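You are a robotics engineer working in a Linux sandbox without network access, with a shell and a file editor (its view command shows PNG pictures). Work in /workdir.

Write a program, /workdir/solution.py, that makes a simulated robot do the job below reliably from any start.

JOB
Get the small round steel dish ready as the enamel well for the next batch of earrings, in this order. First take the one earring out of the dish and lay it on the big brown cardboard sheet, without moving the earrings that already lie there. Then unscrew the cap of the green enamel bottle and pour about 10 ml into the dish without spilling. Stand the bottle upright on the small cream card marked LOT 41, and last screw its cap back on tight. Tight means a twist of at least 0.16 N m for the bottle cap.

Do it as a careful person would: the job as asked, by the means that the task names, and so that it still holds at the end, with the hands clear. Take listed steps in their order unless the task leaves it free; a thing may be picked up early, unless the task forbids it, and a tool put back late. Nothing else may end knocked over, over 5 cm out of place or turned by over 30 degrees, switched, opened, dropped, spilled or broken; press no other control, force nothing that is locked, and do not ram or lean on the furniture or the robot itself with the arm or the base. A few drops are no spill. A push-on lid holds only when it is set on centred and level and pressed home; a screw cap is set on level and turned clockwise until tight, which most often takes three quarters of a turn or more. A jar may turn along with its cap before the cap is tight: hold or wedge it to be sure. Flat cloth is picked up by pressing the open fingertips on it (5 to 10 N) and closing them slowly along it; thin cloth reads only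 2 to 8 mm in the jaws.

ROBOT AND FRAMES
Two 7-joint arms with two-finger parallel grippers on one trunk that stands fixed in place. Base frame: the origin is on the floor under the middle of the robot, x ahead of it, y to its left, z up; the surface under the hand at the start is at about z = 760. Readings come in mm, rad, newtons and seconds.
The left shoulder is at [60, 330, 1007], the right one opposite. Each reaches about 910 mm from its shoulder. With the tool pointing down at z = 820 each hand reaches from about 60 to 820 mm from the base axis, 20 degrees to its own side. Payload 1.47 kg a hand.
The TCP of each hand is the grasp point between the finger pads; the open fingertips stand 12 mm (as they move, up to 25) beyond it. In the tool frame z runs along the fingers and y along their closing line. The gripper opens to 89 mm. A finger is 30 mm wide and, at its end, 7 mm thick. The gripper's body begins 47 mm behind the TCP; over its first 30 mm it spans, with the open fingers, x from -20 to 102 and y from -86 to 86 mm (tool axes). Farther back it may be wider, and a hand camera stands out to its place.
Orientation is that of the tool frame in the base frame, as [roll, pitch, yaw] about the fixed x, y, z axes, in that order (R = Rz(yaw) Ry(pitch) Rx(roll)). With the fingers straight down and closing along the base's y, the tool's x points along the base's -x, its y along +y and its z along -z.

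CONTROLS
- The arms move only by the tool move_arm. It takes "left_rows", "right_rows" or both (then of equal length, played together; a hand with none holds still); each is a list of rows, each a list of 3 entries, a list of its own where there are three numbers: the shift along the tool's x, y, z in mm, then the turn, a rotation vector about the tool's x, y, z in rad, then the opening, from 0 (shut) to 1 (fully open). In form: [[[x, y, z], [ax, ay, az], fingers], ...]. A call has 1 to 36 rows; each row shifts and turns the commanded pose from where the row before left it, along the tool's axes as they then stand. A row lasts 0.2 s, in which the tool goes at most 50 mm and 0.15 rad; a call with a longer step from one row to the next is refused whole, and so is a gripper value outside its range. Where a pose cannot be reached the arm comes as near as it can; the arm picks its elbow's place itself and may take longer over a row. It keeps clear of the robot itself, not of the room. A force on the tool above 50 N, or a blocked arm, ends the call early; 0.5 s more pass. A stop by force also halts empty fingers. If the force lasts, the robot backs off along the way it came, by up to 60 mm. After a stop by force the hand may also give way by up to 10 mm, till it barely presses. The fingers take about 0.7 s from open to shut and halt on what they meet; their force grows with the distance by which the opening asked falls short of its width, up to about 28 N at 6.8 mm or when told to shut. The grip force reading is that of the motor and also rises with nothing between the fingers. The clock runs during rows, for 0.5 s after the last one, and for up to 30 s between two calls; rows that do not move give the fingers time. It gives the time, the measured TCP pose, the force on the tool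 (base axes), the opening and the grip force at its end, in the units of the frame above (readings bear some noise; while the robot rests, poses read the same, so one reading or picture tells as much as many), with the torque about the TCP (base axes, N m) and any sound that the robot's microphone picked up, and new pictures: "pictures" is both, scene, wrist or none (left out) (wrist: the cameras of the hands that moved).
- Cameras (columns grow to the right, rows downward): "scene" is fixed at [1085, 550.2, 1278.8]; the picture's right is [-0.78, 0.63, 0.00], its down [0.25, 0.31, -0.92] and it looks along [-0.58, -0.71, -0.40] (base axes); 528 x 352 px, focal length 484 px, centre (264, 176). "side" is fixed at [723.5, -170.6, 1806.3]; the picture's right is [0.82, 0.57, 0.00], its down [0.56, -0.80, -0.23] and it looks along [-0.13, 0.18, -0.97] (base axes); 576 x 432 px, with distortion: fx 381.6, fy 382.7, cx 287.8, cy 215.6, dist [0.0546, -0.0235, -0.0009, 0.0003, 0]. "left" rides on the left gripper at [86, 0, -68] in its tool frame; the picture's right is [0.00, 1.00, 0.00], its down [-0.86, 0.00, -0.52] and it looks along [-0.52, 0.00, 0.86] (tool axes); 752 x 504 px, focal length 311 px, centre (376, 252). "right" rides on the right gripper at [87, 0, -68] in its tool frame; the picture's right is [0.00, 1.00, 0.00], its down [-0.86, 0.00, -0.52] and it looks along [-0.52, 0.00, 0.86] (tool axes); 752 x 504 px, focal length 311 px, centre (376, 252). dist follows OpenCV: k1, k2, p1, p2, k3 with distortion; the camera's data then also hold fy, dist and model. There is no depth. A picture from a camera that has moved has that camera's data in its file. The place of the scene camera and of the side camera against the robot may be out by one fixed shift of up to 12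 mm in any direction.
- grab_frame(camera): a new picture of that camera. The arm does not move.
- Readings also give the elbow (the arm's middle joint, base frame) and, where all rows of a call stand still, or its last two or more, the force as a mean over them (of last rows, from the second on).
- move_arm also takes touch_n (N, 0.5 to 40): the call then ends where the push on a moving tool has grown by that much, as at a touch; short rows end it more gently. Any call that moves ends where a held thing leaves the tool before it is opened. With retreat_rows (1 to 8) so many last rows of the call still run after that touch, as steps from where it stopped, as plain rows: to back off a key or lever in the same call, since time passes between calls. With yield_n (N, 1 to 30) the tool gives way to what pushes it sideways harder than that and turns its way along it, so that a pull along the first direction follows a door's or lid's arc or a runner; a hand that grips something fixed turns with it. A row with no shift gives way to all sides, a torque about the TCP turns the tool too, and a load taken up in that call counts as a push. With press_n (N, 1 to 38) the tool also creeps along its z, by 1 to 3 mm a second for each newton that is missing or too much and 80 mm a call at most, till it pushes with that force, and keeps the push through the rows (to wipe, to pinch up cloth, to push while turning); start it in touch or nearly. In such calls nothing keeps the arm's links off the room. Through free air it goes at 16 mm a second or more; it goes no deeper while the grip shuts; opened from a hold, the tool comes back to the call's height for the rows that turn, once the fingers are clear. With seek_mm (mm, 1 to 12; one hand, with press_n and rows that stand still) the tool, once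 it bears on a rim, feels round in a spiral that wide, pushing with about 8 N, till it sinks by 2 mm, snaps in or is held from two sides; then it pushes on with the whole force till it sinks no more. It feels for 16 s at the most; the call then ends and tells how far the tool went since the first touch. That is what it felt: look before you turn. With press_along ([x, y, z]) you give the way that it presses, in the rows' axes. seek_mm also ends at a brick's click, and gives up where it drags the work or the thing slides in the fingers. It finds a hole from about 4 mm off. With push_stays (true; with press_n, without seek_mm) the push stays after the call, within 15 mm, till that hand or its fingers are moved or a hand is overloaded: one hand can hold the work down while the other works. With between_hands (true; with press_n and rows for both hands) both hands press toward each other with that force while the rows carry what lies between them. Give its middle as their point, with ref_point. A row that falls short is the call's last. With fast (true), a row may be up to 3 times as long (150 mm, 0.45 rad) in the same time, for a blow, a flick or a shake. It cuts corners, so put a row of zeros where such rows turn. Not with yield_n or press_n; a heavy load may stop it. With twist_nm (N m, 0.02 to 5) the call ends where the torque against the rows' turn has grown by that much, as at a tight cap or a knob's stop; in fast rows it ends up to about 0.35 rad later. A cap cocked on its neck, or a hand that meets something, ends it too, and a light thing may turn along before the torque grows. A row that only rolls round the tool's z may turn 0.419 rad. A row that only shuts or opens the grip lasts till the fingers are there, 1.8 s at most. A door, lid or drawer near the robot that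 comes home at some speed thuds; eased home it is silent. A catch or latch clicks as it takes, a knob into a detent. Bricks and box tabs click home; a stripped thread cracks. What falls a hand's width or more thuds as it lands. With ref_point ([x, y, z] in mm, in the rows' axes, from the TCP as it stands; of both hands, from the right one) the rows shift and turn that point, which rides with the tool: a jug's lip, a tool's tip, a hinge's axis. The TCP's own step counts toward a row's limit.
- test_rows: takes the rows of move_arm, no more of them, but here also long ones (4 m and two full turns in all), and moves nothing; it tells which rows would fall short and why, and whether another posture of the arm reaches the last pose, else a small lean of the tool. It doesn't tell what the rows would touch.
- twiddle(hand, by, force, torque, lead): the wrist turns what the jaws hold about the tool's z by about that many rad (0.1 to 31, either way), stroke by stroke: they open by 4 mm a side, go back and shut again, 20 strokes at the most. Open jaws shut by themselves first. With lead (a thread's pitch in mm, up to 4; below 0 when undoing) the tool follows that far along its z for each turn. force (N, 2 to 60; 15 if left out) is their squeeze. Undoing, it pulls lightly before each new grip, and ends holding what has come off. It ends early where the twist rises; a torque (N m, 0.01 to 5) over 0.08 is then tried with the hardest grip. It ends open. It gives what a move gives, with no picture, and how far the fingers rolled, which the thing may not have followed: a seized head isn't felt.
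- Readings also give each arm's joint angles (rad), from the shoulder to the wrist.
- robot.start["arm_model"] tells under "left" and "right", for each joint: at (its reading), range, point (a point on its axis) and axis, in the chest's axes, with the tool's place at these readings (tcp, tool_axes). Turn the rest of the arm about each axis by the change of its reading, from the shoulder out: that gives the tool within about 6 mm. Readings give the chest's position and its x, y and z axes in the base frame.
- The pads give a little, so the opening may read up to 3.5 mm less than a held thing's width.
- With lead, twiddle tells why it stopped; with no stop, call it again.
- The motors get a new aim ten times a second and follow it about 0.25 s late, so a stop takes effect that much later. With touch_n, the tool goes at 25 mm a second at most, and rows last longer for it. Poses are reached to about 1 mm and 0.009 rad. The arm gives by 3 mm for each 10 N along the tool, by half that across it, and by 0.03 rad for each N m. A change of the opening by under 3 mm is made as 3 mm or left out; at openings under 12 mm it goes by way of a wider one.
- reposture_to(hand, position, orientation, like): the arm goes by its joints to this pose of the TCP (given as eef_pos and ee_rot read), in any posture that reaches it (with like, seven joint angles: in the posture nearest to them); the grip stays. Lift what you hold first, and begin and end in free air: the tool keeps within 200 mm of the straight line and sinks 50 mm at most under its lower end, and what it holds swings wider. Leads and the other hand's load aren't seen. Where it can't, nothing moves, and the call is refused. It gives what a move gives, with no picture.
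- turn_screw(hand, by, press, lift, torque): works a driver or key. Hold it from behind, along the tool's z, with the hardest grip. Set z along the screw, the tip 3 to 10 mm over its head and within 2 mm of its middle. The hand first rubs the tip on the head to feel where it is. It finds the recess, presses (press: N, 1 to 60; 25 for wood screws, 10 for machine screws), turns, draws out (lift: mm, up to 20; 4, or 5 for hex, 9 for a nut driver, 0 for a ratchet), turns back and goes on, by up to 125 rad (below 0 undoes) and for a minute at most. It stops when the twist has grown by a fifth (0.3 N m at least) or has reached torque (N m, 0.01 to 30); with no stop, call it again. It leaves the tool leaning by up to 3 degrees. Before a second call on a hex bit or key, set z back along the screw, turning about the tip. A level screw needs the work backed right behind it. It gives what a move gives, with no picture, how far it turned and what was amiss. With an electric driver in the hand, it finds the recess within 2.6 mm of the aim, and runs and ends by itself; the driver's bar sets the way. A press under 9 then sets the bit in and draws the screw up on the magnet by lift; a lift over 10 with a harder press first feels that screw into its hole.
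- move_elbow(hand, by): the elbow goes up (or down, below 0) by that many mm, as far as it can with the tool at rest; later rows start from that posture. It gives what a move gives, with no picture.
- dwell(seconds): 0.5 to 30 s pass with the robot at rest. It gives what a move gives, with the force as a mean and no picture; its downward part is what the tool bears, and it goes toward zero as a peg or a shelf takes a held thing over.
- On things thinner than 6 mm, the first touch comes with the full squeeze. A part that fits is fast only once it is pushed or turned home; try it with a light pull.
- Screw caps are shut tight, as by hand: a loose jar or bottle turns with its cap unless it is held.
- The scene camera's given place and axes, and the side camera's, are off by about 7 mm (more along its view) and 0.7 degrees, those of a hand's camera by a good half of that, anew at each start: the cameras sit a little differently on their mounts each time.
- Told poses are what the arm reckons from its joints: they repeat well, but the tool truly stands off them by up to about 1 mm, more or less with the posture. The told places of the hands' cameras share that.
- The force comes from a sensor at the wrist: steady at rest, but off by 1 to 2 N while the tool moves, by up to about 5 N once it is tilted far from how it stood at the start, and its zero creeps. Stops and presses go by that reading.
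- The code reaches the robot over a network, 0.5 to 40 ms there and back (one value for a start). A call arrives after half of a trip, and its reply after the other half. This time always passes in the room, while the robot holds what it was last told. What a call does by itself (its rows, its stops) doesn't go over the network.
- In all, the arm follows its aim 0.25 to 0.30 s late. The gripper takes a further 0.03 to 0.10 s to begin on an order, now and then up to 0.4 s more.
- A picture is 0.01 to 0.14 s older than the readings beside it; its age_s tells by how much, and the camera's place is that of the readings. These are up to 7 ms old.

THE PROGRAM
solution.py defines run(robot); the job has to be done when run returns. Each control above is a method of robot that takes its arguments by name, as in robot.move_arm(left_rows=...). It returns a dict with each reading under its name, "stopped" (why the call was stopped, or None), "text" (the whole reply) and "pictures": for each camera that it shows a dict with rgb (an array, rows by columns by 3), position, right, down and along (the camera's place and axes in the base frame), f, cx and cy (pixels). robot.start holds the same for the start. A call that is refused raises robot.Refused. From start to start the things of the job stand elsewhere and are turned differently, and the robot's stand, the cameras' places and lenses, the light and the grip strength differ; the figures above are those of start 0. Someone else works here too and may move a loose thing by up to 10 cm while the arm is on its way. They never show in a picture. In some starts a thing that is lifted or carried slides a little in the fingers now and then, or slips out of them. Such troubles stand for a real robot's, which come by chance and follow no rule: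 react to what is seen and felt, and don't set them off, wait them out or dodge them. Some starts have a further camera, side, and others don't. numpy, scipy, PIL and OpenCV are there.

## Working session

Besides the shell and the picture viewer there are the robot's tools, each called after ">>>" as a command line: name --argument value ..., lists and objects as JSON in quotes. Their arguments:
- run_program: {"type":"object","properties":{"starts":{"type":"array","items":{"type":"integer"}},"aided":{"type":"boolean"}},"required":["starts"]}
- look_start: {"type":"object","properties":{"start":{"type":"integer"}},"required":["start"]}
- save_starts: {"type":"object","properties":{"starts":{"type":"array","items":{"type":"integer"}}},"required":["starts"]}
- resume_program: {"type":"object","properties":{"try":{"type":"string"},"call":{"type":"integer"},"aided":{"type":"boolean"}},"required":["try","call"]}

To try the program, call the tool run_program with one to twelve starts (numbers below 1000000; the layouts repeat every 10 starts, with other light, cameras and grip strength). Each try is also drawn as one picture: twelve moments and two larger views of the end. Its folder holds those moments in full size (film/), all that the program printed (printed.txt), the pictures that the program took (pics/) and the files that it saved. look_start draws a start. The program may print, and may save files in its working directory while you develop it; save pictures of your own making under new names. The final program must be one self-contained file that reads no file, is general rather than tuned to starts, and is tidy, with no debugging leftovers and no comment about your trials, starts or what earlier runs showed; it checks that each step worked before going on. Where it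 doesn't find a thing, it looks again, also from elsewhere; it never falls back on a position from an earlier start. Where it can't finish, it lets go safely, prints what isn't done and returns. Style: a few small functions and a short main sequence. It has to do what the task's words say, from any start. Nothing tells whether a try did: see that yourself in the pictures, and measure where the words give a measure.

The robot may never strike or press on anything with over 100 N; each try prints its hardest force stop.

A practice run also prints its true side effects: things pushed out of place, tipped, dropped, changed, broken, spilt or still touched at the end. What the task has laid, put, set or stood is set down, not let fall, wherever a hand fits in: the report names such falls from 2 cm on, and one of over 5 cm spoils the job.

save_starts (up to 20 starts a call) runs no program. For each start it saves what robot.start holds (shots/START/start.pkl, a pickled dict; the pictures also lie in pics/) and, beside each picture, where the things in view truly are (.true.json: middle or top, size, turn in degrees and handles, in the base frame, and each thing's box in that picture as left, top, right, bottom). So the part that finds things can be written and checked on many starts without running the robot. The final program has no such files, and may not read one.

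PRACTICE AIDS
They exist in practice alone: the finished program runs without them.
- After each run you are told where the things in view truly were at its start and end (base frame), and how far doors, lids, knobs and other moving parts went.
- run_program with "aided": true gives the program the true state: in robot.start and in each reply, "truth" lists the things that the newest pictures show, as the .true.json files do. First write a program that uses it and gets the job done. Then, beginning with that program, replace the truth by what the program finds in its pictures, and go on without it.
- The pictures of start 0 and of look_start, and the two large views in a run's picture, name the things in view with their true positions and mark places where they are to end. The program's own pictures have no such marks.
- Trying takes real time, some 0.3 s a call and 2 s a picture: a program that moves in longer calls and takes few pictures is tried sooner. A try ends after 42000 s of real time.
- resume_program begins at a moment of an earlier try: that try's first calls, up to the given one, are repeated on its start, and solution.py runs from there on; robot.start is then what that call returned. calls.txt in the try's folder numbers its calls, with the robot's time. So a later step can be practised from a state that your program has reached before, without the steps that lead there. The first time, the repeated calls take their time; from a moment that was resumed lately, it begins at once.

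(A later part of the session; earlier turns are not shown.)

>>> run_program --starts '[20,21,23,25,27,28,29,32,34,36]' --aided true

```text
start 20: the program ran to its end; ended at 131 s after 92 calls; force stops 0; side effects: enamel green is still touched; enamel green/cap is still touched; picture: runs/014_start20/film.png
truly, at the start (base frame, mm): green earring middle [590.0, -60.0, 769.0], turned 90.0 degrees; cardboard sheet middle [758.0, -183.0, 762.0], turned 90.0 degrees; green enamel bottle middle [639.0, 145.0, 806.0], turned -72.0 degrees; steel dish middle [590.0, -60.0, 774.0], turned 90.0 degrees; lot card middle [480.0, 20.0, 760.0], turned 90.0 degrees; bottle cap middle [515.0, 330.0, 852.0], turned 90.0 degrees; bottle cap middle [570.0, 275.0, 852.0], turned 90.0 degrees; bottle cap middle [639.0, 145.0, 848.0], turned -72.0 degrees; black enamel bottle middle [515.0, 330.0, 808.0], turned 90.0 degrees; yellow enamel bottle middle [570.0, 275.0, 808.0], turned 90.0 degrees; bottle cap middle [575.0, 385.0, 852.0], turned 90.0 degrees; bottle cap middle [510.0, 450.0, 864.0], turned -90.0 degrees; spray button middle [685.0, 87.0, 861.0], slid to -0.0 (shut 0.0, open 5.0); white enamel bottle middle [575.0, 385.0, 808.0], turned 90.0 degrees
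truly, at the end (base frame, mm): green earring middle [703.0, -115.0, 765.0], turned 116.0 degrees; cardboard sheet middle [758.0, -183.0, 762.0], turned 90.0 degrees; green enamel bottle middle [387.0, -150.0, 806.0], turned -71.0 degrees; steel dish middle [591.0, -62.0, 774.0], turned 90.0 degrees; lot card middle [480.0, 20.0, 760.0], turned 90.0 degrees; bottle cap middle [360.0, 200.0, 908.0], turned -170.0 degrees; bottle cap middle [515.0, 330.0, 852.0], turned 90.0 degrees; bottle cap middle [570.0, 275.0, 852.0], turned 90.0 degrees; black enamel bottle middle [515.0, 330.0, 808.0], turned 90.0 degrees; yellow enamel bottle middle [570.0, 275.0, 808.0], turned 90.0 degrees; bottle cap middle [575.0, 385.0, 852.0], turned 90.0 degrees; bottle cap middle [510.0, 450.0, 864.0], turned -90.0 degrees; white enamel bottle middle [575.0, 385.0, 808.0], turned 90.0 degrees; hardener bottle middle [510.0, 450.0, 814.0], turned -90.0 degrees; cigarette butt middle [575.0, -440.0, 767.0], turned -20.0 degrees; spray button middle [685.0, 87.0, 861.0], slid to -0.0 (shut 0.0, open 5.0)
truly, parts that move: spray button slides from 0 (shut) to 5 (open) mm: -0 at the start, -0 to -0 on the way, -0 at the end
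Done.

start 21: the program ran to its end; ended at 63 s after 60 calls; force stops 0; side effects: earring stock green is still touched; picture: runs/014_start21/film.png
truly, at the start (base frame, mm): green earring middle [640.0, -60.0, 769.0], turned 90.0 degrees; cardboard sheet middle [808.0, -183.0, 762.0], turned 90.0 degrees; green enamel bottle middle [718.0, 210.0, 806.0], turned 7.0 degrees; steel dish middle [640.0, -60.0, 774.0], turned 90.0 degrees; lot card middle [532.0, 69.0, 760.0], turned -114.0 degrees; bottle cap middle [565.0, 330.0, 852.0], turned 90.0 degrees; bottle cap middle [620.0, 275.0, 852.0], turned 90.0 degrees; black enamel bottle middle [565.0, 330.0, 808.0], turned 90.0 degrees; bottle cap middle [560.0, 450.0, 864.0], turned -90.0 degrees; yellow enamel bottle middle [620.0, 275.0, 808.0], turned 90.0 degrees; bottle cap middle [625.0, 385.0, 852.0], turned 90.0 degrees; hardener bottle middle [560.0, 450.0, 814.0], turned -90.0 degrees; white enamel bottle middle [625.0, 385.0, 808.0], turned 90.0 degrees; bottle cap middle [718.0, 210.0, 848.0], turned 7.0 degrees; spray button middle [735.0, 87.0, 861.0], slid to -0.0 (shut 0.0, open 5.0); wooden stirrer middle [565.0, 547.0, 828.0], turned 90.0 degrees
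truly, at the end (base frame, mm): green earring middle [753.0, -107.0, 800.0], turned 142.0 degrees; cardboard sheet middle [808.0, -183.0, 762.0], turned 90.0 degrees; green enamel bottle middle [718.0, 210.0, 806.0], turned 7.0 degrees; steel dish middle [642.0, -55.0, 774.0], turned 90.0 degrees; lot card middle [532.0, 69.0, 760.0], turned -114.0 degrees; red earring middle [762.0, -33.0, 768.0], turned -22.0 degrees; red earring middle [763.0, -34.0, 762.0], turned -101.0 degrees; red earring middle [776.0, -38.0, 771.0], turned 82.0 degrees; red earring middle [772.0, -35.0, 766.0], turned -49.0 degrees; red earring middle [763.0, -24.0, 772.0], turned -55.0 degrees; red earring middle [776.0, -34.0, 769.0], turned 25.0 degrees; red earring middle [765.0, -25.0, 769.0], turned -87.0 degrees; red earring middle [781.0, -32.0, 763.0], turned -48.0 degrees; red earring middle [766.0, -26.0, 764.0], turned -7.0 degrees; black-dotted earring middle [827.0, -130.0, 765.0], turned 91.0 degrees; black-dotted earring middle [831.0, -116.0, 765.0], turned 87.0 degrees
truly, parts that move: spray button slides from 0 (shut) to 5 (open) mm: -0 at the start, -0 to -0 on the way, -0 at the end
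Not done: lay the earring on the sheet, open the green bottle (the cardboard sheet has moved).

start 23: the program ran to its end; ended at 62 s after 60 calls; force stops 0; side effects: earring stock green is still touched; picture: runs/014_start23/film.png
truly, at the start (base frame, mm): green earring middle [640.0, -110.0, 769.0], turned 90.0 degrees; cardboard sheet middle [808.0, -233.0, 762.0], turned 90.0 degrees; green enamel bottle middle [875.0, 190.0, 806.0], turned -125.0 degrees; steel dish middle [640.0, -110.0, 774.0], turned 90.0 degrees; lot card middle [530.0, -30.0, 760.0], turned 90.0 degrees; bottle cap middle [565.0, 280.0, 852.0], turned 90.0 degrees; bottle cap middle [620.0, 225.0, 852.0], turned 90.0 degrees; black enamel bottle middle [565.0, 280.0, 808.0], turned 90.0 degrees; bottle cap middle [560.0, 400.0, 864.0], turned -90.0 degrees; bottle cap middle [625.0, 335.0, 852.0], turned 90.0 degrees; yellow enamel bottle middle [620.0, 225.0, 808.0], turned 90.0 degrees; white enamel bottle middle [625.0, 335.0, 808.0], turned 90.0 degrees; hardener bottle middle [560.0, 400.0, 814.0], turned -90.0 degrees; spray button middle [735.0, 37.0, 861.0], slid to -0.0 (shut 0.0, open 5.0); wooden stirrer middle [565.0, 497.0, 828.0], turned 90.0 degrees; mixing cup middle [735.0, 270.0, 786.0], turned 90.0 degrees
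truly, at the end (base frame, mm): green earring middle [754.0, -157.0, 801.0], turned 129.0 degrees; cardboard sheet middle [808.0, -233.0, 762.0], turned 90.0 degrees; green enamel bottle middle [875.0, 190.0, 806.0], turned -125.0 degrees; steel dish middle [641.0, -109.0, 774.0], turned 90.0 degrees; lot card middle [530.0, -30.0, 760.0], turned 90.0 degrees; red earring middle [762.0, -83.0, 768.0], turned -22.0 degrees; red earring middle [763.0, -84.0, 762.0], turned -101.0 degrees; red earring middle [776.0, -88.0, 771.0], turned 82.0 degrees; red earring middle [772.0, -85.0, 766.0], turned -49.0 degrees; red earring middle [763.0, -74.0, 772.0], turned -55.0 degrees; red earring middle [776.0, -84.0, 769.0], turned 25.0 degrees; red earring middle [765.0, -75.0, 769.0], turned -87.0 degrees; red earring middle [781.0, -82.0, 763.0], turned -48.0 degrees; black-dotted earring middle [827.0, -180.0, 765.0], turned 91.0 degrees; red earring middle [766.0, -76.0, 764.0], turned -7.0 degrees; black-dotted earring middle [831.0, -166.0, 765.0], turned 87.0 degrees
truly, parts that move: spray button slides from 0 (shut) to 5 (open) mm: -0 at the start, -0 to -0 on the way, -0 at the end
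Not done: lay the earring on the sheet, open the green bottle (the cardboard sheet has moved).

start 25: the program ran to its end; ended at 148 s after 107 calls; force stops 1, the hardest at 50 N; side effects: enamel green is still touched; enamel green/cap is still touched; picture: runs/014_start25/film.png
truly, at the start (base frame, mm): green earring middle [590.0, -110.0, 769.0], turned 90.0 degrees; cardboard sheet middle [758.0, -233.0, 762.0], turned 90.0 degrees; green enamel bottle middle [887.0, 88.0, 806.0], turned 13.0 degrees; steel dish middle [590.0, -110.0, 774.0], turned 90.0 degrees; lot card middle [471.0, 8.0, 760.0], turned -178.0 degrees; bottle cap middle [515.0, 280.0, 852.0], turned 90.0 degrees; bottle cap middle [570.0, 225.0, 852.0], turned 90.0 degrees; black enamel bottle middle [515.0, 280.0, 808.0], turned 90.0 degrees; yellow enamel bottle middle [570.0, 225.0, 808.0], turned 90.0 degrees; bottle cap middle [575.0, 335.0, 852.0], turned 90.0 degrees; bottle cap middle [510.0, 400.0, 864.0], turned -90.0 degrees; white enamel bottle middle [575.0, 335.0, 808.0], turned 90.0 degrees; spray button middle [685.0, 37.0, 861.0], slid to -0.0 (shut 0.0, open 5.0); hardener bottle middle [510.0, 400.0, 814.0], turned -90.0 degrees; thinner spray bottle middle [685.0, 37.0, 805.0], turned 30.0 degrees; mixing cup middle [685.0, 270.0, 786.0], turned 90.0 degrees
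truly, at the end (base frame, mm): cardboard sheet middle [758.0, -233.0, 762.0], turned 90.0 degrees; green enamel bottle middle [386.0, -149.0, 806.0], turned 13.0 degrees; steel dish middle [594.0, -107.0, 774.0], turned 90.0 degrees; lot card middle [471.0, 8.0, 760.0], turned -178.0 degrees; bottle cap middle [359.0, 202.0, 907.0], turned -85.0 degrees; bottle cap middle [515.0, 280.0, 852.0], turned 90.0 degrees; black enamel bottle middle [515.0, 280.0, 808.0], turned 90.0 degrees; bottle cap middle [570.0, 225.0, 852.0], turned 90.0 degrees; yellow enamel bottle middle [570.0, 225.0, 808.0], turned 90.0 degrees; bottle cap middle [510.0, 400.0, 864.0], turned -90.0 degrees; bottle cap middle [575.0, 335.0, 852.0], turned 90.0 degrees; hardener bottle middle [510.0, 400.0, 814.0], turned -90.0 degrees; white enamel bottle middle [575.0, 335.0, 808.0], turned 90.0 degrees; red earring middle [713.0, -84.0, 762.0], turned -101.0 degrees; red earring middle [713.0, -74.0, 772.0], turned -55.0 degrees; red earring middle [712.0, -83.0, 768.0], turned -22.0 degrees
truly, parts that move: spray button slides from 0 (shut) to 5 (open) mm: -0 at the start, -0 to -0 on the way, -0 at the end; yellow drawer slides from 0 (shut) to 85 (open) mm: 0 at the start, 0 to 0 on the way, 0 at the end
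Done.

start 27: the program ran to its end; ended at 131 s after 96 calls; force stops 0; side effects: enamel green is still touched; enamel green/cap is still touched; picture: runs/014_start27/film.png
truly, at the start (base frame, mm): cardboard sheet middle [808.0, -184.0, 762.0], turned 90.0 degrees; green enamel bottle middle [542.0, 141.0, 806.0], turned -92.0 degrees; steel dish middle [640.0, -60.0, 774.0], turned 90.0 degrees; lot card middle [542.0, 58.0, 760.0], turned -104.0 degrees; bottle cap middle [565.0, 330.0, 852.0], turned 90.0 degrees; bottle cap middle [542.0, 141.0, 848.0], turned -92.0 degrees; bottle cap middle [620.0, 275.0, 852.0], turned 90.0 degrees; black enamel bottle middle [565.0, 330.0, 808.0], turned 90.0 degrees; bottle cap middle [560.0, 450.0, 864.0], turned -90.0 degrees; bottle cap middle [625.0, 385.0, 852.0], turned 90.0 degrees; yellow enamel bottle middle [620.0, 275.0, 808.0], turned 90.0 degrees; hardener bottle middle [560.0, 450.0, 814.0], turned -90.0 degrees; white enamel bottle middle [625.0, 385.0, 808.0], turned 90.0 degrees; spray button middle [735.0, 86.0, 861.0], slid to -0.0 (shut 0.0, open 5.0); wooden stirrer middle [565.0, 547.0, 828.0], turned 90.0 degrees; stick tin middle [565.0, 530.0, 795.0], turned 90.0 degrees
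truly, at the end (base frame, mm): cardboard sheet middle [808.0, -184.0, 762.0], turned 90.0 degrees; green enamel bottle middle [390.0, -150.0, 806.0], turned -91.0 degrees; steel dish middle [642.0, -55.0, 774.0], turned 90.0 degrees; lot card middle [542.0, 58.0, 760.0], turned -104.0 degrees; bottle cap middle [360.0, 201.0, 914.0], turned 172.0 degrees; bottle cap middle [565.0, 330.0, 852.0], turned 90.0 degrees; black enamel bottle middle [565.0, 330.0, 808.0], turned 90.0 degrees; bottle cap middle [620.0, 275.0, 852.0], turned 90.0 degrees; yellow enamel bottle middle [620.0, 275.0, 808.0], turned 90.0 degrees; bottle cap middle [560.0, 450.0, 864.0], turned -90.0 degrees; bottle cap middle [625.0, 385.0, 852.0], turned 90.0 degrees; hardener bottle middle [560.0, 450.0, 814.0], turned -90.0 degrees; white enamel bottle middle [625.0, 385.0, 808.0], turned 90.0 degrees; cigarette butt middle [625.0, -441.0, 767.0], turned -20.0 degrees; red earring middle [763.0, -35.0, 762.0], turned -101.0 degrees; spray button middle [735.0, 86.0, 861.0], slid to -0.0 (shut 0.0, open 5.0)
truly, parts that move: spray button slides from 0 (shut) to 5 (open) mm: -0 at the start, -0 to -0 on the way, -0 at the end
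Done.

start 28: the program ran to its end; ended at 132 s after 92 calls; force stops 0; side effects: enamel green is still touched; picture: runs/014_start28/film.png
truly, at the start (base frame, mm): green earring middle [590.0, -60.0, 769.0], turned 90.0 degrees; cardboard sheet middle [758.0, -183.0, 762.0], turned 90.0 degrees; green enamel bottle middle [587.0, 220.0, 806.0], turned 35.0 degrees; steel dish middle [590.0, -60.0, 774.0], turned 90.0 degrees; lot card middle [480.0, 20.0, 760.0], turned 90.0 degrees; bottle cap middle [515.0, 330.0, 852.0], turned 90.0 degrees; bottle cap middle [570.0, 275.0, 852.0], turned 90.0 degrees; bottle cap middle [587.0, 220.0, 848.0], turned 35.0 degrees; black enamel bottle middle [515.0, 330.0, 808.0], turned 90.0 degrees; yellow enamel bottle middle [570.0, 275.0, 808.0], turned 90.0 degrees; bottle cap middle [575.0, 385.0, 852.0], turned 90.0 degrees; bottle cap middle [510.0, 450.0, 864.0], turned -90.0 degrees; white enamel bottle middle [575.0, 385.0, 808.0], turned 90.0 degrees; hardener bottle middle [510.0, 450.0, 814.0], turned -90.0 degrees; spray button middle [685.0, 87.0, 861.0], slid to -0.0 (shut 0.0, open 5.0); thinner spray bottle middle [685.0, 87.0, 805.0], turned 30.0 degrees
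truly, at the end (base frame, mm): cardboard sheet middle [758.0, -183.0, 762.0], turned 90.0 degrees; green enamel bottle middle [387.0, -150.0, 806.0], turned 35.0 degrees; steel dish middle [591.0, -59.0, 774.0], turned 90.0 degrees; lot card middle [480.0, 20.0, 760.0], turned 90.0 degrees; bottle cap middle [296.0, 167.0, 767.0], turned -106.0 degrees; bottle cap middle [515.0, 330.0, 852.0], turned 90.0 degrees; bottle cap middle [570.0, 275.0, 852.0], turned 90.0 degrees; black enamel bottle middle [515.0, 330.0, 808.0], turned 90.0 degrees; yellow enamel bottle middle [570.0, 275.0, 808.0], turned 90.0 degrees; bottle cap middle [575.0, 385.0, 852.0], turned 90.0 degrees; bottle cap middle [510.0, 450.0, 864.0], turned -90.0 degrees; white enamel bottle middle [575.0, 385.0, 808.0], turned 90.0 degrees; hardener bottle middle [510.0, 450.0, 814.0], turned -90.0 degrees; spray button middle [685.0, 87.0, 861.0], slid to -0.0 (shut 0.0, open 5.0); cigarette butt middle [575.0, -440.0, 767.0], turned -20.0 degrees; red earring middle [713.0, -34.0, 762.0], turned -101.0 degrees
truly, parts that move: spray button slides from 0 (shut) to 5 (open) mm: -0 at the start, -0 to -0 on the way, -0 at the end
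Not done: open the green bottle (stopped in row 10 (left hand): the held thing left the tool; the commanded pose is now the measured one).

start 29: the program ran to its end; ended at 78 s after 78 calls; force stops 0; side effects: none; picture: runs/014_start29/film.png
truly, at the start (base frame, mm): green earring middle [590.0, -11.0, 769.0], turned 90.0 degrees; cardboard sheet middle [758.0, -134.0, 762.0], turned 90.0 degrees; green enamel bottle middle [677.0, 252.0, 806.0], turned 153.0 degrees; steel dish middle [590.0, -10.0, 774.0], turned 90.0 degrees; lot card middle [511.0, 104.0, 760.0], turned 76.0 degrees; bottle cap middle [515.0, 380.0, 852.0], turned 90.0 degrees; bottle cap middle [570.0, 325.0, 852.0], turned 90.0 degrees; black enamel bottle middle [515.0, 380.0, 808.0], turned 90.0 degrees; yellow enamel bottle middle [570.0, 325.0, 808.0], turned 90.0 degrees; bottle cap middle [575.0, 435.0, 852.0], turned 90.0 degrees; bottle cap middle [677.0, 252.0, 848.0], turned 152.0 degrees; spray button middle [685.0, 136.0, 861.0], slid to -0.0 (shut 0.0, open 5.0); bottle cap middle [510.0, 500.0, 864.0], turned -90.0 degrees; white enamel bottle middle [575.0, 435.0, 808.0], turned 90.0 degrees; thinner spray bottle middle [685.0, 136.0, 805.0], turned 30.0 degrees; hardener bottle middle [510.0, 500.0, 814.0], turned -90.0 degrees
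truly, at the end (base frame, mm): green earring middle [590.0, -11.0, 769.0], turned 90.0 degrees; cardboard sheet middle [758.0, -134.0, 762.0], turned 90.0 degrees; green enamel bottle middle [677.0, 252.0, 806.0], turned 153.0 degrees; steel dish middle [590.0, -10.0, 774.0], turned 90.0 degrees; lot card middle [511.0, 104.0, 760.0], turned 76.0 degrees; red earring middle [713.0, 25.0, 772.0], turned -55.0 degrees; red earring middle [712.0, 16.0, 768.0], turned -22.0 degrees; red earring middle [712.0, 27.0, 762.0], turned 94.0 degrees; red earring middle [717.0, 38.0, 765.0], turned 136.0 degrees; red earring middle [726.0, 11.0, 771.0], turned 82.0 degrees; red earring middle [726.0, 32.0, 770.0], turned -125.0 degrees; red earring middle [726.0, 16.0, 769.0], turned 25.0 degrees; red earring middle [723.0, 38.0, 770.0], turned 30.0 degrees; red earring middle [740.0, 18.0, 766.0], turned -63.0 degrees; red earring middle [738.0, 22.0, 767.0], turned -10.0 degrees; red earring middle [738.0, 39.0, 767.0], turned 171.0 degrees
truly, parts that move: spray button slides from 0 (shut) to 5 (open) mm: -0 at the start, -0 to -0 on the way, -0 at the end
Not done: lay the earring on the sheet, open the green bottle (the earring has moved).

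start 32: the program ran to its end; ended at 128 s after 104 calls; force stops 0; side effects: enamel green tipped; picture: runs/014_start32/film.png
truly, at the start (base frame, mm): cardboard sheet middle [758.0, -183.0, 762.0], turned 90.0 degrees; green enamel bottle middle [802.0, 65.0, 806.0], turned -55.0 degrees; steel dish middle [590.0, -60.0, 774.0], turned 90.0 degrees; lot card middle [483.0, -7.0, 760.0], turned 8.0 degrees; bottle cap middle [515.0, 330.0, 852.0], turned 90.0 degrees; bottle cap middle [570.0, 275.0, 852.0], turned 90.0 degrees; black enamel bottle middle [515.0, 330.0, 808.0], turned 90.0 degrees; yellow enamel bottle middle [570.0, 275.0, 808.0], turned 90.0 degrees; bottle cap middle [575.0, 385.0, 852.0], turned 90.0 degrees; bottle cap middle [510.0, 450.0, 864.0], turned -90.0 degrees; cigarette butt middle [575.0, -440.0, 767.0], turned -20.0 degrees; spray button middle [685.0, 87.0, 861.0], slid to -0.0 (shut 0.0, open 5.0); lump of char middle [602.0, -445.0, 767.0], turned 90.0 degrees; white enamel bottle middle [575.0, 385.0, 808.0], turned 90.0 degrees
truly, at the end (base frame, mm): green earring middle [704.0, -106.0, 765.0], turned 117.0 degrees; cardboard sheet middle [758.0, -183.0, 762.0], turned 90.0 degrees; green enamel bottle middle [806.0, 131.0, 777.0], turned -10.0 degrees; steel dish middle [591.0, -53.0, 774.0], turned 90.0 degrees; lot card middle [483.0, -7.0, 760.0], turned 8.0 degrees; cigarette butt middle [575.0, -440.0, 767.0], turned -20.0 degrees; lump of char middle [602.0, -445.0, 767.0], turned 90.0 degrees; black ashtray middle [621.0, -453.0, 774.0], turned 89.0 degrees; twisted foil scrap middle [624.0, -462.0, 768.0], turned 90.0 degrees; spray button middle [685.0, 87.0, 861.0], slid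 to -0.0 (shut 0.0, open 5.0); twisted foil scrap middle [626.0, -483.0, 769.0], turned 90.0 degrees; twisted foil scrap middle [653.0, -484.0, 768.0], turned 90.0 degrees; cigarette butt middle [668.0, -464.0, 767.0], turned 36.0 degrees; thinner spray bottle middle [685.0, 87.0, 805.0], turned 30.0 degrees; bottle cap middle [742.0, 125.0, 837.0], turned 90.0 degrees; red earring middle [713.0, -24.0, 772.0], turned -55.0 degrees
truly, parts that move: spray button slides from 0 (shut) to 5 (open) mm: -0 at the start, -0 to -0 on the way, -0 at the end
Not done: open the green bottle (the green bottle is not to be seen).

start 34: the program ran to its end; ended at 139 s after 102 calls; force stops 0; side effects: enamel green is still touched; enamel green/cap is still touched; picture: runs/014_start34/film.png
truly, at the start (base frame, mm): cardboard sheet middle [758.0, -233.0, 762.0], turned 90.0 degrees; green enamel bottle middle [828.0, 103.0, 806.0], turned -35.0 degrees; steel dish middle [590.0, -110.0, 774.0], turned 90.0 degrees; lot card middle [471.0, 1.0, 760.0], turned 84.0 degrees; bottle cap middle [515.0, 280.0, 852.0], turned 90.0 degrees; bottle cap middle [570.0, 225.0, 852.0], turned 90.0 degrees; black enamel bottle middle [515.0, 280.0, 808.0], turned 90.0 degrees; bottle cap middle [510.0, 400.0, 864.0], turned -90.0 degrees; bottle cap middle [575.0, 335.0, 852.0], turned 90.0 degrees; yellow enamel bottle middle [570.0, 225.0, 808.0], turned 90.0 degrees; hardener bottle middle [510.0, 400.0, 814.0], turned -90.0 degrees; white enamel bottle middle [575.0, 335.0, 808.0], turned 90.0 degrees; spray button middle [685.0, 37.0, 861.0], slid to -0.0 (shut 0.0, open 5.0)
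truly, at the end (base frame, mm): cardboard sheet middle [758.0, -233.0, 762.0], turned 90.0 degrees; green enamel bottle middle [388.0, -149.0, 806.0], turned -33.0 degrees; steel dish middle [591.0, -108.0, 774.0], turned 90.0 degrees; lot card middle [471.0, 1.0, 760.0], turned 84.0 degrees; bottle cap middle [361.0, 201.0, 909.0], turned -133.0 degrees; bottle cap middle [515.0, 280.0, 852.0], turned 90.0 degrees; black enamel bottle middle [515.0, 280.0, 808.0], turned 90.0 degrees; bottle cap middle [570.0, 225.0, 852.0], turned 90.0 degrees; yellow enamel bottle middle [570.0, 225.0, 808.0], turned 90.0 degrees; bottle cap middle [510.0, 400.0, 864.0], turned -90.0 degrees; bottle cap middle [575.0, 335.0, 852.0], turned 90.0 degrees; hardener bottle middle [510.0, 400.0, 814.0], turned -90.0 degrees; white enamel bottle middle [575.0, 335.0, 808.0], turned 90.0 degrees; red earring middle [713.0, -74.0, 772.0], turned -55.0 degrees; red earring middle [715.0, -75.0, 769.0], turned -87.0 degrees; red earring middle [712.0, -73.0, 762.0], turned 94.0 degrees
truly, parts that move: spray button slides from 0 (shut) to 5 (open) mm: -0 at the start, -0 to -0 on the way, -0 at the end
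Done.

start 36: the program ran to its end; ended at 148 s after 97 calls; force stops 0; side effects: enamel green is still touched; enamel green/cap is still touched; picture: runs/014_start36/film.png
truly, at the start (base frame, mm): cardboard sheet middle [758.0, -183.0, 762.0], turned 90.0 degrees; green enamel bottle middle [818.0, 239.0, 806.0], turned -128.0 degrees; steel dish middle [590.0, -60.0, 774.0], turned 90.0 degrees; lot card middle [488.0, -102.0, 760.0], turned 0.0 degrees; bottle cap middle [570.0, 275.0, 852.0], turned 90.0 degrees; bottle cap middle [515.0, 330.0, 852.0], turned 90.0 degrees; yellow enamel bottle middle [570.0, 275.0, 808.0], turned 90.0 degrees; black enamel bottle middle [515.0, 330.0, 808.0], turned 90.0 degrees; bottle cap middle [575.0, 385.0, 852.0], turned 90.0 degrees; spray button middle [685.0, 87.0, 861.0], slid to -0.0 (shut 0.0, open 5.0); bottle cap middle [510.0, 450.0, 864.0], turned -90.0 degrees; white enamel bottle middle [575.0, 385.0, 808.0], turned 90.0 degrees; thinner spray bottle middle [685.0, 87.0, 805.0], turned 30.0 degrees; hardener bottle middle [510.0, 450.0, 814.0], turned -90.0 degrees; bottle cap middle [742.0, 125.0, 837.0], turned 90.0 degrees; mixing cup middle [685.0, 320.0, 786.0], turned 90.0 degrees
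truly, at the end (base frame, mm): cardboard sheet middle [758.0, -183.0, 762.0], turned 90.0 degrees; green enamel bottle middle [389.0, -154.0, 807.0], turned -109.0 degrees; steel dish middle [591.0, -54.0, 774.0], turned 90.0 degrees; lot card middle [488.0, -102.0, 760.0], turned 0.0 degrees; bottle cap middle [360.0, 198.0, 907.0], turned -162.0 degrees; bottle cap middle [515.0, 330.0, 852.0], turned 90.0 degrees; bottle cap middle [570.0, 275.0, 852.0], turned 90.0 degrees; black enamel bottle middle [515.0, 330.0, 808.0], turned 90.0 degrees; yellow enamel bottle middle [570.0, 275.0, 808.0], turned 90.0 degrees; bottle cap middle [575.0, 385.0, 852.0], turned 90.0 degrees; bottle cap middle [510.0, 450.0, 864.0], turned -90.0 degrees; white enamel bottle middle [575.0, 385.0, 808.0], turned 90.0 degrees; hardener bottle middle [510.0, 450.0, 814.0], turned -90.0 degrees; cigarette butt middle [575.0, -440.0, 767.0], turned -20.0 degrees; spray button middle [685.0, 87.0, 861.0], slid to -0.0 (shut 0.0, open 5.0); red earring middle [713.0, -34.0, 762.0], turned -101.0 degrees
truly, parts that move: spray button slides from 0 (shut) to 5 (open) mm: -0 at the start, -0 to -0 on the way, -0 at the end
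Done.
```

```bash
cd /workdir; for s in 20 21 23 25 27 28 29 32 34 36; do echo "== $s"; grep -n -E "TROUBLE|left the tool|SHORT|STOP.*(force|block)" runs/014_start$s/log.txt | cut -c1-230; done
```

```text
== 20
49:  39.5 r pinch_earring/touch_down go [590.0, -60.0, 785.0, -4.0, -0.0] err [0.4, 0.1, 6.9] 0.5 gap 24>23.9 F [-0.6, 0.2, 0.3] Mz 0.0 {'touch_n': 1.5} STOP  the force on the tool changed by as much as was asked; the commanded 
52:  43.1 r pinch_earring/rise go [591.0, -60.0, 826.0, -4.0, 0.0] SHORT err [-1.5, 0.5, -4.3] 0.2 gap 0>5.5 F [-0.2, 0.1, -0.3] Mz -0.01  
57:  49.3 r lay_earring/touch_down go [700.0, -113.0, 780.0, 19.0, 7.0] err [-0.4, 0.4, 12.7] 0.1 gap 0>5.5 F [0.5, -0.1, 0.2] Mz 0.0 {'touch_n': 1} STOP  the force on the tool changed by as much as was asked; the commanded 
86:  80.5 l fetch_bottle/touch_down go [388.0, -150.0, 852.0, 342.0, 10.0] err [-0.6, 0.4, 10.0] 0.2 gap 0>26.0 F [0.3, -0.1, 0.5] Mz 0.01 {'touch_n': 2} STOP  the force on the tool changed by as much as was asked; the commanded 
== 21
49:  40.0 r pinch_earring/touch_down go [640.0, -59.0, 786.0, -8.0, 0.0] err [0.2, -0.5, 6.3] 0.0 gap 24>24.0 F [0.1, 0.0, 0.3] Mz 0.01 {'touch_n': 1.5} STOP  the force on the tool changed by as much as was asked; the commanded 
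52:  43.6 r pinch_earring/rise go [642.0, -60.0, 826.0, -8.0, 1.0] SHORT err [-1.7, 0.0, -4.4] 0.5 gap 0>5.7 F [0.0, -0.1, 0.5] Mz 0.0  
57:!! TROUBLE carry_earring the cardboard sheet has moved
66:!! TROUBLE carry_earring the cardboard sheet has moved
75:!! TROUBLE carry_earring the cardboard sheet has moved
84:!! TROUBLE carry_earring the cardboard sheet has moved
93:!! TROUBLE carry_earring the cardboard sheet has moved
102:!! TROUBLE carry_earring the cardboard sheet has moved
== 23
49:  39.0 r pinch_earring/touch_down go [640.0, -111.0, 786.0, -8.0, -0.0] err [-0.1, 0.5, 6.5] 0.1 gap 24>24.0 F [0.2, 0.0, 0.5] Mz 0.0 {'touch_n': 1.5} STOP  the force on the tool changed by as much as was asked; the commanded 
52:  42.4 r pinch_earring/rise go [641.0, -112.0, 826.0, -8.0, 0.0] SHORT err [-0.9, 1.0, -4.3] 0.6 gap 0>5.6 F [0.0, 0.1, 0.0] Mz 0.0  
56:!! TROUBLE carry_earring the cardboard sheet has moved
65:!! TROUBLE carry_earring the cardboard sheet has moved
74:!! TROUBLE carry_earring the cardboard sheet has moved
83:!! TROUBLE carry_earring the cardboard sheet has moved
92:!! TROUBLE carry_earring the cardboard sheet has moved
101:!! TROUBLE carry_earring the cardboard sheet has moved
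== 25
49:  38.9 r pinch_earring/touch_down go [591.0, -109.0, 786.0, -8.0, 0.0] err [0.0, 0.3, 6.4] 0.1 gap 24>24.1 F [0.3, -0.3, 0.2] Mz 0.01 {'touch_n': 1.5} STOP  the force on the tool changed by as much as was asked; the commanded 
51:  41.0 r pinch_earring/grip at [593.6, -109.4, 796.9] [-8.0, 0.0] gap 0>0.0 F [0.2, -0.1, 8.0] Mz 0.0 {'press_n': 4} STOP  the force on the tool passed its limit at 50 N (the readings are from
52:  41.9 r pinch_earring/rise go [594.0, -109.0, 826.0, -8.0, 0.0] SHORT err [-1.5, -0.4, -4.6] 0.3 gap 0>0.0 F [0.2, 0.1, -0.1] Mz 0.0  
53:!! TROUBLE carry_earring the fingers missed the earring
72:  53.4 r pinch_earring/touch_down go [590.0, -116.0, 786.0, -28.0, 0.0] err [0.1, 0.1, 6.6] 0.1 gap 24>24.1 F [0.0, -0.2, 0.8] Mz 0.01 {'touch_n': 1.5} STOP  the force on the tool changed by as much as was asked; the commanded 
81:  63.6 r lay_earring/touch_down go [705.0, -156.0, 781.0, 15.0, 4.0] err [-0.4, 0.1, 7.9] 0.0 gap 0>6.1 F [0.1, 0.0, 0.4] Mz 0.02 {'touch_n': 1} STOP  the force on the tool changed by as much as was asked; the commanded 
110:  97.5 l fetch_bottle/touch_down go [382.0, -147.0, 847.0, 344.0, 50.0] err [-0.8, -0.2, 10.7] 0.1 gap 0>25.9 F [0.9, -0.3, 0.7] Mz 0.03 {'touch_n': 2} STOP  the force on the tool changed by as much as was asked; the commanded
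== 27
49:  38.8 r pinch_earring/touch_down go [639.0, -60.0, 785.0, -4.0, 0.0] err [-0.1, 0.2, 6.6] 0.1 gap 24>23.7 F [0.3, 0.1, 0.0] Mz 0.01 {'touch_n': 1.5} STOP  the force on the tool changed by as much as was asked; the commanded 
52:  42.2 r pinch_earring/rise go [640.0, -60.0, 826.0, -4.0, 0.0] SHORT err [-1.1, 0.3, -5.2] 0.2 gap 0>5.8 F [-0.2, -0.1, -0.5] Mz 0.0  
57:!! TROUBLE carry_earring the cardboard sheet has moved
66:!! TROUBLE carry_earring the cardboard sheet has moved
67:  48.1 r carry_earring/rise go [745.0, -108.0, 835.0, 18.0, 20.0] err [-0.5, -0.3, -4.4] 0.3 gap 0>0.0 F [0.2, 0.1, -0.8] Mz -0.01  STOP  the held thing left the tool; the commanded pose is now the measured 
68:!! TROUBLE carry_earring stopped in row 1 (right hand): the held thing left the tool; the commanded pose is now the measured one
98:  78.9 l fetch_bottle/touch_down go [388.0, -148.0, 851.0, 338.0, 10.0] err [0.0, -0.4, 11.7] 0.2 gap 0>26.2 F [0.0, 0.1, 0.5] Mz 0.01 {'touch_n': 2} STOP  the force on the tool changed by as much as was asked; the commanded 
== 28
49:  39.3 r pinch_earring/touch_down go [590.0, -60.0, 785.0, -4.0, -0.0] err [-0.1, -0.3, 7.5] 0.4 gap 24>23.9 F [0.3, -0.2, 0.5] Mz 0.01 {'touch_n': 1.5} STOP  the force on the tool changed by as much as was asked; the commanded
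52:  42.5 r pinch_earring/rise go [592.0, -61.0, 826.0, -4.0, 0.0] SHORT err [-2.7, 0.0, -5.2] 0.1 gap 0>5.6 F [0.4, 0.0, 0.3] Mz -0.01  
57:  48.5 r lay_earring/touch_down go [702.0, -106.0, 781.0, 19.0, 9.0] err [-0.5, 0.2, 11.4] 0.0 gap 0>5.6 F [0.0, -0.2, 0.2] Mz 0.01 {'touch_n': 1} STOP  the force on the tool changed by as much as was asked; the commanded 
86:  81.5 l fetch_bottle/touch_down go [389.0, -149.0, 852.0, 348.0, 10.0] err [-1.0, -0.8, 10.6] 0.3 gap 0>25.9 F [0.3, -0.4, 0.4] Mz 0.02 {'touch_n': 2} STOP  the force on the tool changed by as much as was asked; the commanded 
125:  131.9 l open_bottle go [360.0, 200.0, 925.0, 430.0, 0.0] err [2.1, -25.4, -0.8] 3.2 gap 0>0.0 F [0.1, -0.5, 0.2] Mz 0.01  STOP  the held thing left the tool; the commanded pose is now the measured  heard: thud
== 29
48:!! TROUBLE carry_earring the earring has moved
65:!! TROUBLE carry_earring the earring has moved
82:!! TROUBLE carry_earring the earring has moved
99:!! TROUBLE carry_earring the earring has moved
116:!! TROUBLE carry_earring the earring has moved
133:!! TROUBLE carry_earring the earring has moved
== 32
49:  41.3 r pinch_earring/touch_down go [588.0, -61.0, 785.0, -0.0, 0.0] err [0.5, 0.3, 6.0] 0.1 gap 24>23.7 F [0.1, 0.1, 0.5] Mz 0.0 {'touch_n': 1.5} STOP  the force on the tool changed by as much as was asked; the commanded 
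52:  44.8 r pinch_earring/rise go [590.0, -60.0, 826.0, -0.0, 0.0] SHORT err [-2.3, -0.3, -5.2] 0.6 gap 0>5.6 F [0.5, 0.4, 0.1] Mz -0.01  
58:  51.2 r lay_earring/touch_down go [699.0, -107.0, 781.0, 19.0, 8.0] err [0.7, -0.2, 9.8] 0.0 gap 0>5.6 F [0.1, 0.5, 1.2] Mz -0.01 {'touch_n': 1} STOP  the force on the tool changed by as much as was asked; the commanded 
84:  75.0 l open_bottle/fetch_bottle go [802.0, 66.0, 975.0, 340.0, 32.0] err [-1.2, -0.0, -21.7] 0.1 gap 0>0.0 F [0.0, -0.3, -0.1] Mz 0.02  STOP  the held thing left the tool; the commanded pose is now the measured 
85:!! TROUBLE fetch_bottle stopped in row 6 (left hand): the held thing left the tool; the commanded pose is now the measured one
105:!! TROUBLE fetch_bottle the green bottle is not to be seen
124:!! TROUBLE fetch_bottle the green bottle is not to be seen
143:!! TROUBLE fetch_bottle the green bottle is not to be seen
162:!! TROUBLE fetch_bottle the green bottle is not to be seen
== 34
48:!! TROUBLE carry_earring the earring has moved
66:  46.4 r pinch_earring/touch_down go [590.0, -110.0, 785.0, -4.0, 0.0] err [-0.2, -0.1, 6.8] 0.1 gap 24>24.1 F [-0.3, 0.3, 0.9] Mz 0.0 {'touch_n': 1.5} STOP  the force on the tool changed by as much as was asked; the commanded 
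74:  56.1 r lay_earring/touch_down go [701.0, -153.0, 780.0, 15.0, 3.0] err [0.0, -0.1, 8.9] 0.1 gap 0>5.9 F [0.1, 0.5, 0.7] Mz 0.0 {'touch_n': 1} STOP  the force on the tool changed by as much as was asked; the commanded 
103:  89.5 l fetch_bottle/touch_down go [384.0, -148.0, 849.0, 344.0, 34.0] err [0.3, 0.3, 10.1] 0.1 gap 0>26.3 F [-0.2, -1.2, 0.7] Mz 0.11 {'touch_n': 2} STOP  the force on the tool changed by as much as was asked; the commanded 
== 36
49:  39.2 r pinch_earring/touch_down go [591.0, -60.0, 785.0, -4.0, 0.0] err [0.0, -0.1, 7.0] 0.0 gap 24>23.4 F [0.0, 0.1, 0.4] Mz 0.0 {'touch_n': 1.5} STOP  the force on the tool changed by as much as was asked; the commanded 
58:  54.6 r lay_earring/touch_down go [701.0, -109.0, 780.0, 19.0, 8.0] err [0.5, -0.3, 10.2] 0.2 gap 0>5.9 F [-0.3, 0.0, 0.6] Mz 0.0 {'touch_n': 1} STOP  the force on the tool changed by as much as was asked; the commanded 
87:  89.0 l fetch_bottle/touch_down go [384.0, -149.0, 851.0, 353.0, 27.0] err [-0.3, -0.2, 10.6] 0.2 gap 0>26.2 F [0.6, 0.0, 0.1] Mz -0.01 {'touch_n': 2} STOP  the force on the tool changed by as much as was asked; the commanded 
124:  134.5 l open_bottle/unscrew go [389.0, -150.0, 879.0, 473.0, 0.0] err [-0.2, 0.6, -2.8] 0.1 gap 0>26.2 F [1.8, -0.5, 0.5] Mz -0.01 {'touch_n': 4} STOP  the force on the tool changed by as much as was asked; the commanded 
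```

```bash
cd /workdir; sed -n '/move_earring/,$p' runs/014_start21/log.txt | cut -c1-200 | head -60; echo; sed -n '/move_earring/,$p' runs/014_start29/log.txt | cut -c1-200 | head -40
```

```text
===== move_earring
  29.1 r move_earring/locate go [647.0, -53.0, 1007.0, 45.0, 15.0] err [-0.3, 0.3, -0.1] 0.3 gap 24>24.0 F [0.1, -0.5, 0.2] Mz 0.01  
    pic 7 move_earring-locate 
      dish [641. -59. 787.] 0.75
  30.7 r carry_earring/locate go [740.0, -162.0, 993.0, 14.0, 20.0] err [0.3, 0.3, -0.1] 0.3 gap 24>24.0 F [0.2, 0.1, 0.2] Mz 0.0  
    pic 8 carry_earring-locate 
      spot [ 753.  -105.   763.5] 72.0
  32.8 r look_at_earring/locate go [647.0, -56.0, 915.0, 25.0, 15.0] err [-0.2, 0.3, -0.6] 0.1 gap 24>24.0 F [0.0, -0.3, -0.1] Mz 0.01  
    pic 9 look_at_earring-locate 
      stone [641. -54. 770.] 0.22
  33.6 r carry_earring/look_at_earring go [647.0, -51.0, 915.0, 25.0, 15.0] err [0.3, -0.1, -0.3] 0.1 gap 24>24.0 F [0.1, -0.3, 0.1] Mz 0.01  
    pic 10 carry_earring-look_at_earring 
      dish [640. -59. 787.] 0.79
      stone [642.  -54.5 770. ] 0.21
      earring 352 1 13.1
  34.4 r pinch_earring/rise go [587.0, -80.0, 835.0, 25.0, 15.0] err [-0.1, -0.3, 0.4] 0.1 gap 24>24.0 F [0.1, -0.2, -0.1] Mz 0.0  
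  36.0 r carry_earring/pinch_earring go [640.0, -60.0, 832.0, -8.0, 0.0] err [0.1, -0.1, -0.7] 0.5 gap 24>24.0 F [-0.2, 0.1, 0.0] Mz 0.0  
    pic 11 carry_earring-pinch_earring 
      stone [640.  -54.5 770. ] 0.15
  38.0 r carry_earring/pinch_earring go [640.0, -60.0, 799.0, -8.0, -0.0] err [-0.2, 0.3, 1.3] 0.2 gap 24>24.0 F [0.0, 0.1, 0.0] Mz 0.01 {'touch_n': 2.5} 
  40.0 r pinch_earring/touch_down go [640.0, -59.0, 786.0, -8.0, 0.0] err [0.2, -0.5, 6.3] 0.0 gap 24>24.0 F [0.1, 0.0, 0.3] Mz 0.01 {'touch_n': 1.5} STOP  the force on the tool changed by as much as 
  41.2 r carry_earring/pinch_earring at [640.4, -59.6, 792.4] [-8.0, 0.0] gap 24>24.0 F [-1.9, -0.6, 4.8] Mz 0.0 {'press_n': 4} 
  42.6 r pinch_earring/grip at [641.7, -60.0, 795.8] [-8.0, 1.0] gap 0>5.7 F [1.5, -0.2, 5.3] Mz 0.0 {'press_n': 4} 
  43.6 r pinch_earring/rise go [642.0, -60.0, 826.0, -8.0, 1.0] SHORT err [-1.7, 0.0, -4.4] 0.5 gap 0>5.7 F [0.0, -0.1, 0.5] Mz 0.0  
  45.2 r carry_earring/lay_earring go [753.0, -105.0, 800.0, 18.0, 20.0] err [0.6, 0.9, 0.1] 0.4 gap 0>5.7 F [0.4, -1.0, 0.2] Mz 0.05  
     TRUE green earring (751.0, -108.0, 799.0, 141.0, 55)
     TRUE steel dish (642.0, -55.0, 774.0, 90.0, 0)
    pic 12 carry_earring-lay_earring 
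!! TROUBLE carry_earring the cardboard sheet has moved
  46.2 r carry_earring/rise go [745.0, -107.0, 835.0, 18.0, 20.0] err [-0.2, -0.5, 0.7] 0.4 gap 0>5.7 F [-0.1, -0.2, 0.1] Mz 0.01  
  47.5 r carry_earring/locate go [743.0, -108.0, 993.0, 18.0, 20.0] err [0.2, -0.5, 0.2] 0.2 gap 0>5.7 F [0.2, -0.1, 0.2] Mz 0.01  
     TRUE green earring (694.0, -128.0, 876.0, 141.0, 55)
    pic 13 carry_earring-locate 
      spot [ 754.  -105.   763.5] 72.0
  48.9 r carry_earring/lay_earring go [754.0, -105.0, 800.0, 18.0, 21.0] err [-0.1, 0.9, -0.4] 0.3 gap 0>5.7 F [0.2, -0.3, 0.2] Mz 0.02  
     TRUE green earring (751.0, -108.0, 799.0, 141.0, 55)
    pic 14 carry_earring-lay_earring 
!! TROUBLE carry_earring the cardboard sheet has moved
  49.7 r carry_earring/rise go [746.0, -107.0, 835.0, 18.0, 20.0] err [-0.5, -0.3, -0.3] 0.1 gap 0>5.7 F [0.2, -0.4, 0.2] Mz 0.03  
  51.1 r carry_earring/locate go [744.0, -108.0, 993.0, 18.0, 20.0] err [-0.5, -0.2, -0.3] 0.1 gap 0>5.7 F [-0.4, -0.3, 0.3] Mz 0.01  
     TRUE green earring (694.0, -127.0, 875.0, 141.0, 55)
    pic 15 carry_earring-locate 
      spot [ 754.  -105.   763.5] 72.0
  52.5 r carry_earring/lay_earring go [754.0, -105.0, 800.0, 18.0, 21.0] err [0.7, -0.1, 0.2] 0.3 gap 0>5.7 F [0.0, -0.7, 0.6] Mz 0.03  
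     TRUE green earring (753.0, -109.0, 799.0, 142.0, 55)
    pic 16 carry_earring-lay_earring 
!! TROUBLE carry_earring the cardboard sheet has moved
  53.4 r carry_earring/rise go [746.0, -108.0, 835.0, 18.0, 21.0] err [-0.4, -0.4, -0.5] 0.1 gap 0>5.7 F [-0.1, -0.4, 0.1] Mz 0.01  
  54.7 r carry_earring/locate go [744.0, -108.0, 993.0, 18.0, 20.0] err [0.1, 0.3, 0.5] 0.3 gap 0>5.7 F [0.1, -0.4, 0.3] Mz 0.02  
     TRUE green earring (695.0, -127.0, 876.0, 141.0, 55)
    pic 17 carry_earring-locate 
      spot [ 754.  -104.   763.5] 72.0
  56.1 r carry_earring/lay_earring go [754.0, -104.0, 800.0, 18.0, 21.0] err [0.6, 0.6, -0.4] 0.1 gap 0>5.7 F [0.2, -0.5, 0.2] Mz 0.03  
     TRUE green earring (752.0, -107.0, 799.0, 142.0, 55)
    pic 18 carry_earring-lay_earring 
!! TROUBLE carry_earring the cardboard sheet has moved
  57.0 r carry_earring/rise go [746.0, -106.0, 835.0, 18.0, 21.0] err [0.1, -0.9, 0.6] 0.1 gap 0>5.7 F [-0.3, -0.2, 0.2] Mz 0.01  
  58.3 r carry_earring/locate go [744.0, -107.0, 993.0, 18.0, 20.0] err [-0.2, 0.4, 0.5] 0.3 gap 0>5.7 F [-0.2, -0.4, 0.0] Mz 0.0  
     TRUE green earring (695.0, -126.0, 876.0, 141.0, 55)
    pic 19 carry_earring-locate 

===== move_earring
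  30.2 r move_earring/locate go [597.0, -7.0, 1007.0, 45.0, 15.0] err [-0.2, 0.0, 0.1] 0.3 gap 24>23.5 F [-0.2, 0.3, -0.3] Mz -0.01  
    pic 7 move_earring-locate 
      dish [591. -12. 787.] 0.74
  32.1 r carry_earring/locate go [691.0, -138.0, 993.0, 17.0, 20.0] err [0.3, 0.6, -0.6] 0.3 gap 24>23.5 F [-0.6, 0.4, 0.0] Mz -0.03  
    pic 8 carry_earring-locate 
      spot [705.  -60.  763.5] 72.0
  34.1 r look_at_earring/locate go [596.0, -9.0, 915.0, 31.0, 15.0] err [0.1, -0.9, -0.5] 0.2 gap 24>23.5 F [-0.1, -0.1, -0.1] Mz 0.0  
    pic 9 look_at_earring-locate 
      stone [591.  -6. 770.] 0.24
  35.0 r carry_earring/look_at_earring go [596.0, -3.0, 915.0, 31.0, 15.0] err [-0.0, 0.6, 0.7] 0.1 gap 24>23.5 F [-0.4, 0.5, -0.2] Mz -0.03  
    pic 10 carry_earring-look_at_earring 
      dish [590. -11. 787.] 0.74
      stone [592.   -6.5 770. ] 0.26
      earring 352 1 17.4
  35.9 r pinch_earring/rise go [539.0, -36.0, 835.0, 31.0, 15.0] err [-0.5, -0.2, -0.4] 0.0 gap 24>23.5 F [-0.7, 0.1, 0.0] Mz -0.02  
  37.8 r carry_earring/pinch_earring go [590.0, -12.0, 832.0, -8.0, 0.0] err [0.6, 0.3, 0.1] 0.2 gap 24>23.5 F [-0.2, -0.1, 0.0] Mz 0.0  
    pic 11 carry_earring-pinch_earring 
      stone [591.5  -6.  770. ] 0.09
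!! TROUBLE carry_earring the earring has moved
  38.7 r carry_earring/rise go [591.0, -11.0, 835.0, -8.0, 0.0] err [-0.2, -0.1, 0.3] 0.1 gap 24>23.5 F [-0.3, 0.1, 0.0] Mz -0.01  
  40.6 r carry_earring/locate go [696.0, -64.0, 993.0, 23.0, 20.0] err [0.5, 0.0, 0.3] 0.3 gap 24>23.5 F [-0.8, 0.4, 0.1] Mz -0.04  
    pic 12 carry_earring-locate 
      spot [705.  -60.  763.5] 71.0
  42.3 r look_at_earring/locate go [596.0, -3.0, 915.0, 31.0, 15.0] err [-0.1, 0.9, 0.3] 0.2 gap 24>23.5 F [-0.6, 0.2, 0.0] Mz -0.01  
    pic 13 look_at_earring-locate 
      stone [592.   -6.5 770. ] 0.25
  43.2 r carry_earring/look_at_earring go [597.0, -3.0, 915.0, 31.0, 15.0] err [-0.2, -0.6, 0.2] 0.2 gap 24>23.5 F [-0.4, 0.4, 0.1] Mz -0.02  
    pic 14 carry_earring-look_at_earring 
      dish [590.  -11.5 787. ] 0.74
      stone [592.   -6.5 770. ] 0.26
      earring 356 1 16.8
  44.1 r pinch_earring/rise go [540.0, -38.0, 835.0, 31.0, 15.0] err [0.2, -0.1, -0.9] 0.1 gap 24>23.5 F [-0.5, 0.3, 0.1] Mz -0.02  
  45.9 r carry_earring/pinch_earring go [590.0, -12.0, 832.0, -4.0, 0.0] err [-0.0, 1.3, 0.9] 0.2 gap 24>23.5 F [-0.1, 0.0, 0.1] Mz 0.0  
    pic 15 carry_earring-pinch_earring 
      stone [590.5  -6.  770. ] 0.04
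!! TROUBLE carry_earring the earring has moved
  46.8 r carry_earring/rise go [590.0, -10.0, 835.0, -4.0, 0.0] err [0.3, -1.0, -0.2] 0.1 gap 24>23.5 F [-0.5, -0.2, 0.0] Mz 0.0  
  48.5 r carry_earring/locate go [696.0, -64.0, 993.0, 23.0, 20.0] err [-0.8, -0.2, 0.3] 0.4 gap 24>23.5 F [-0.5, 0.2, -0.1] Mz -0.03  
    pic 16 carry_earring-locate 
```

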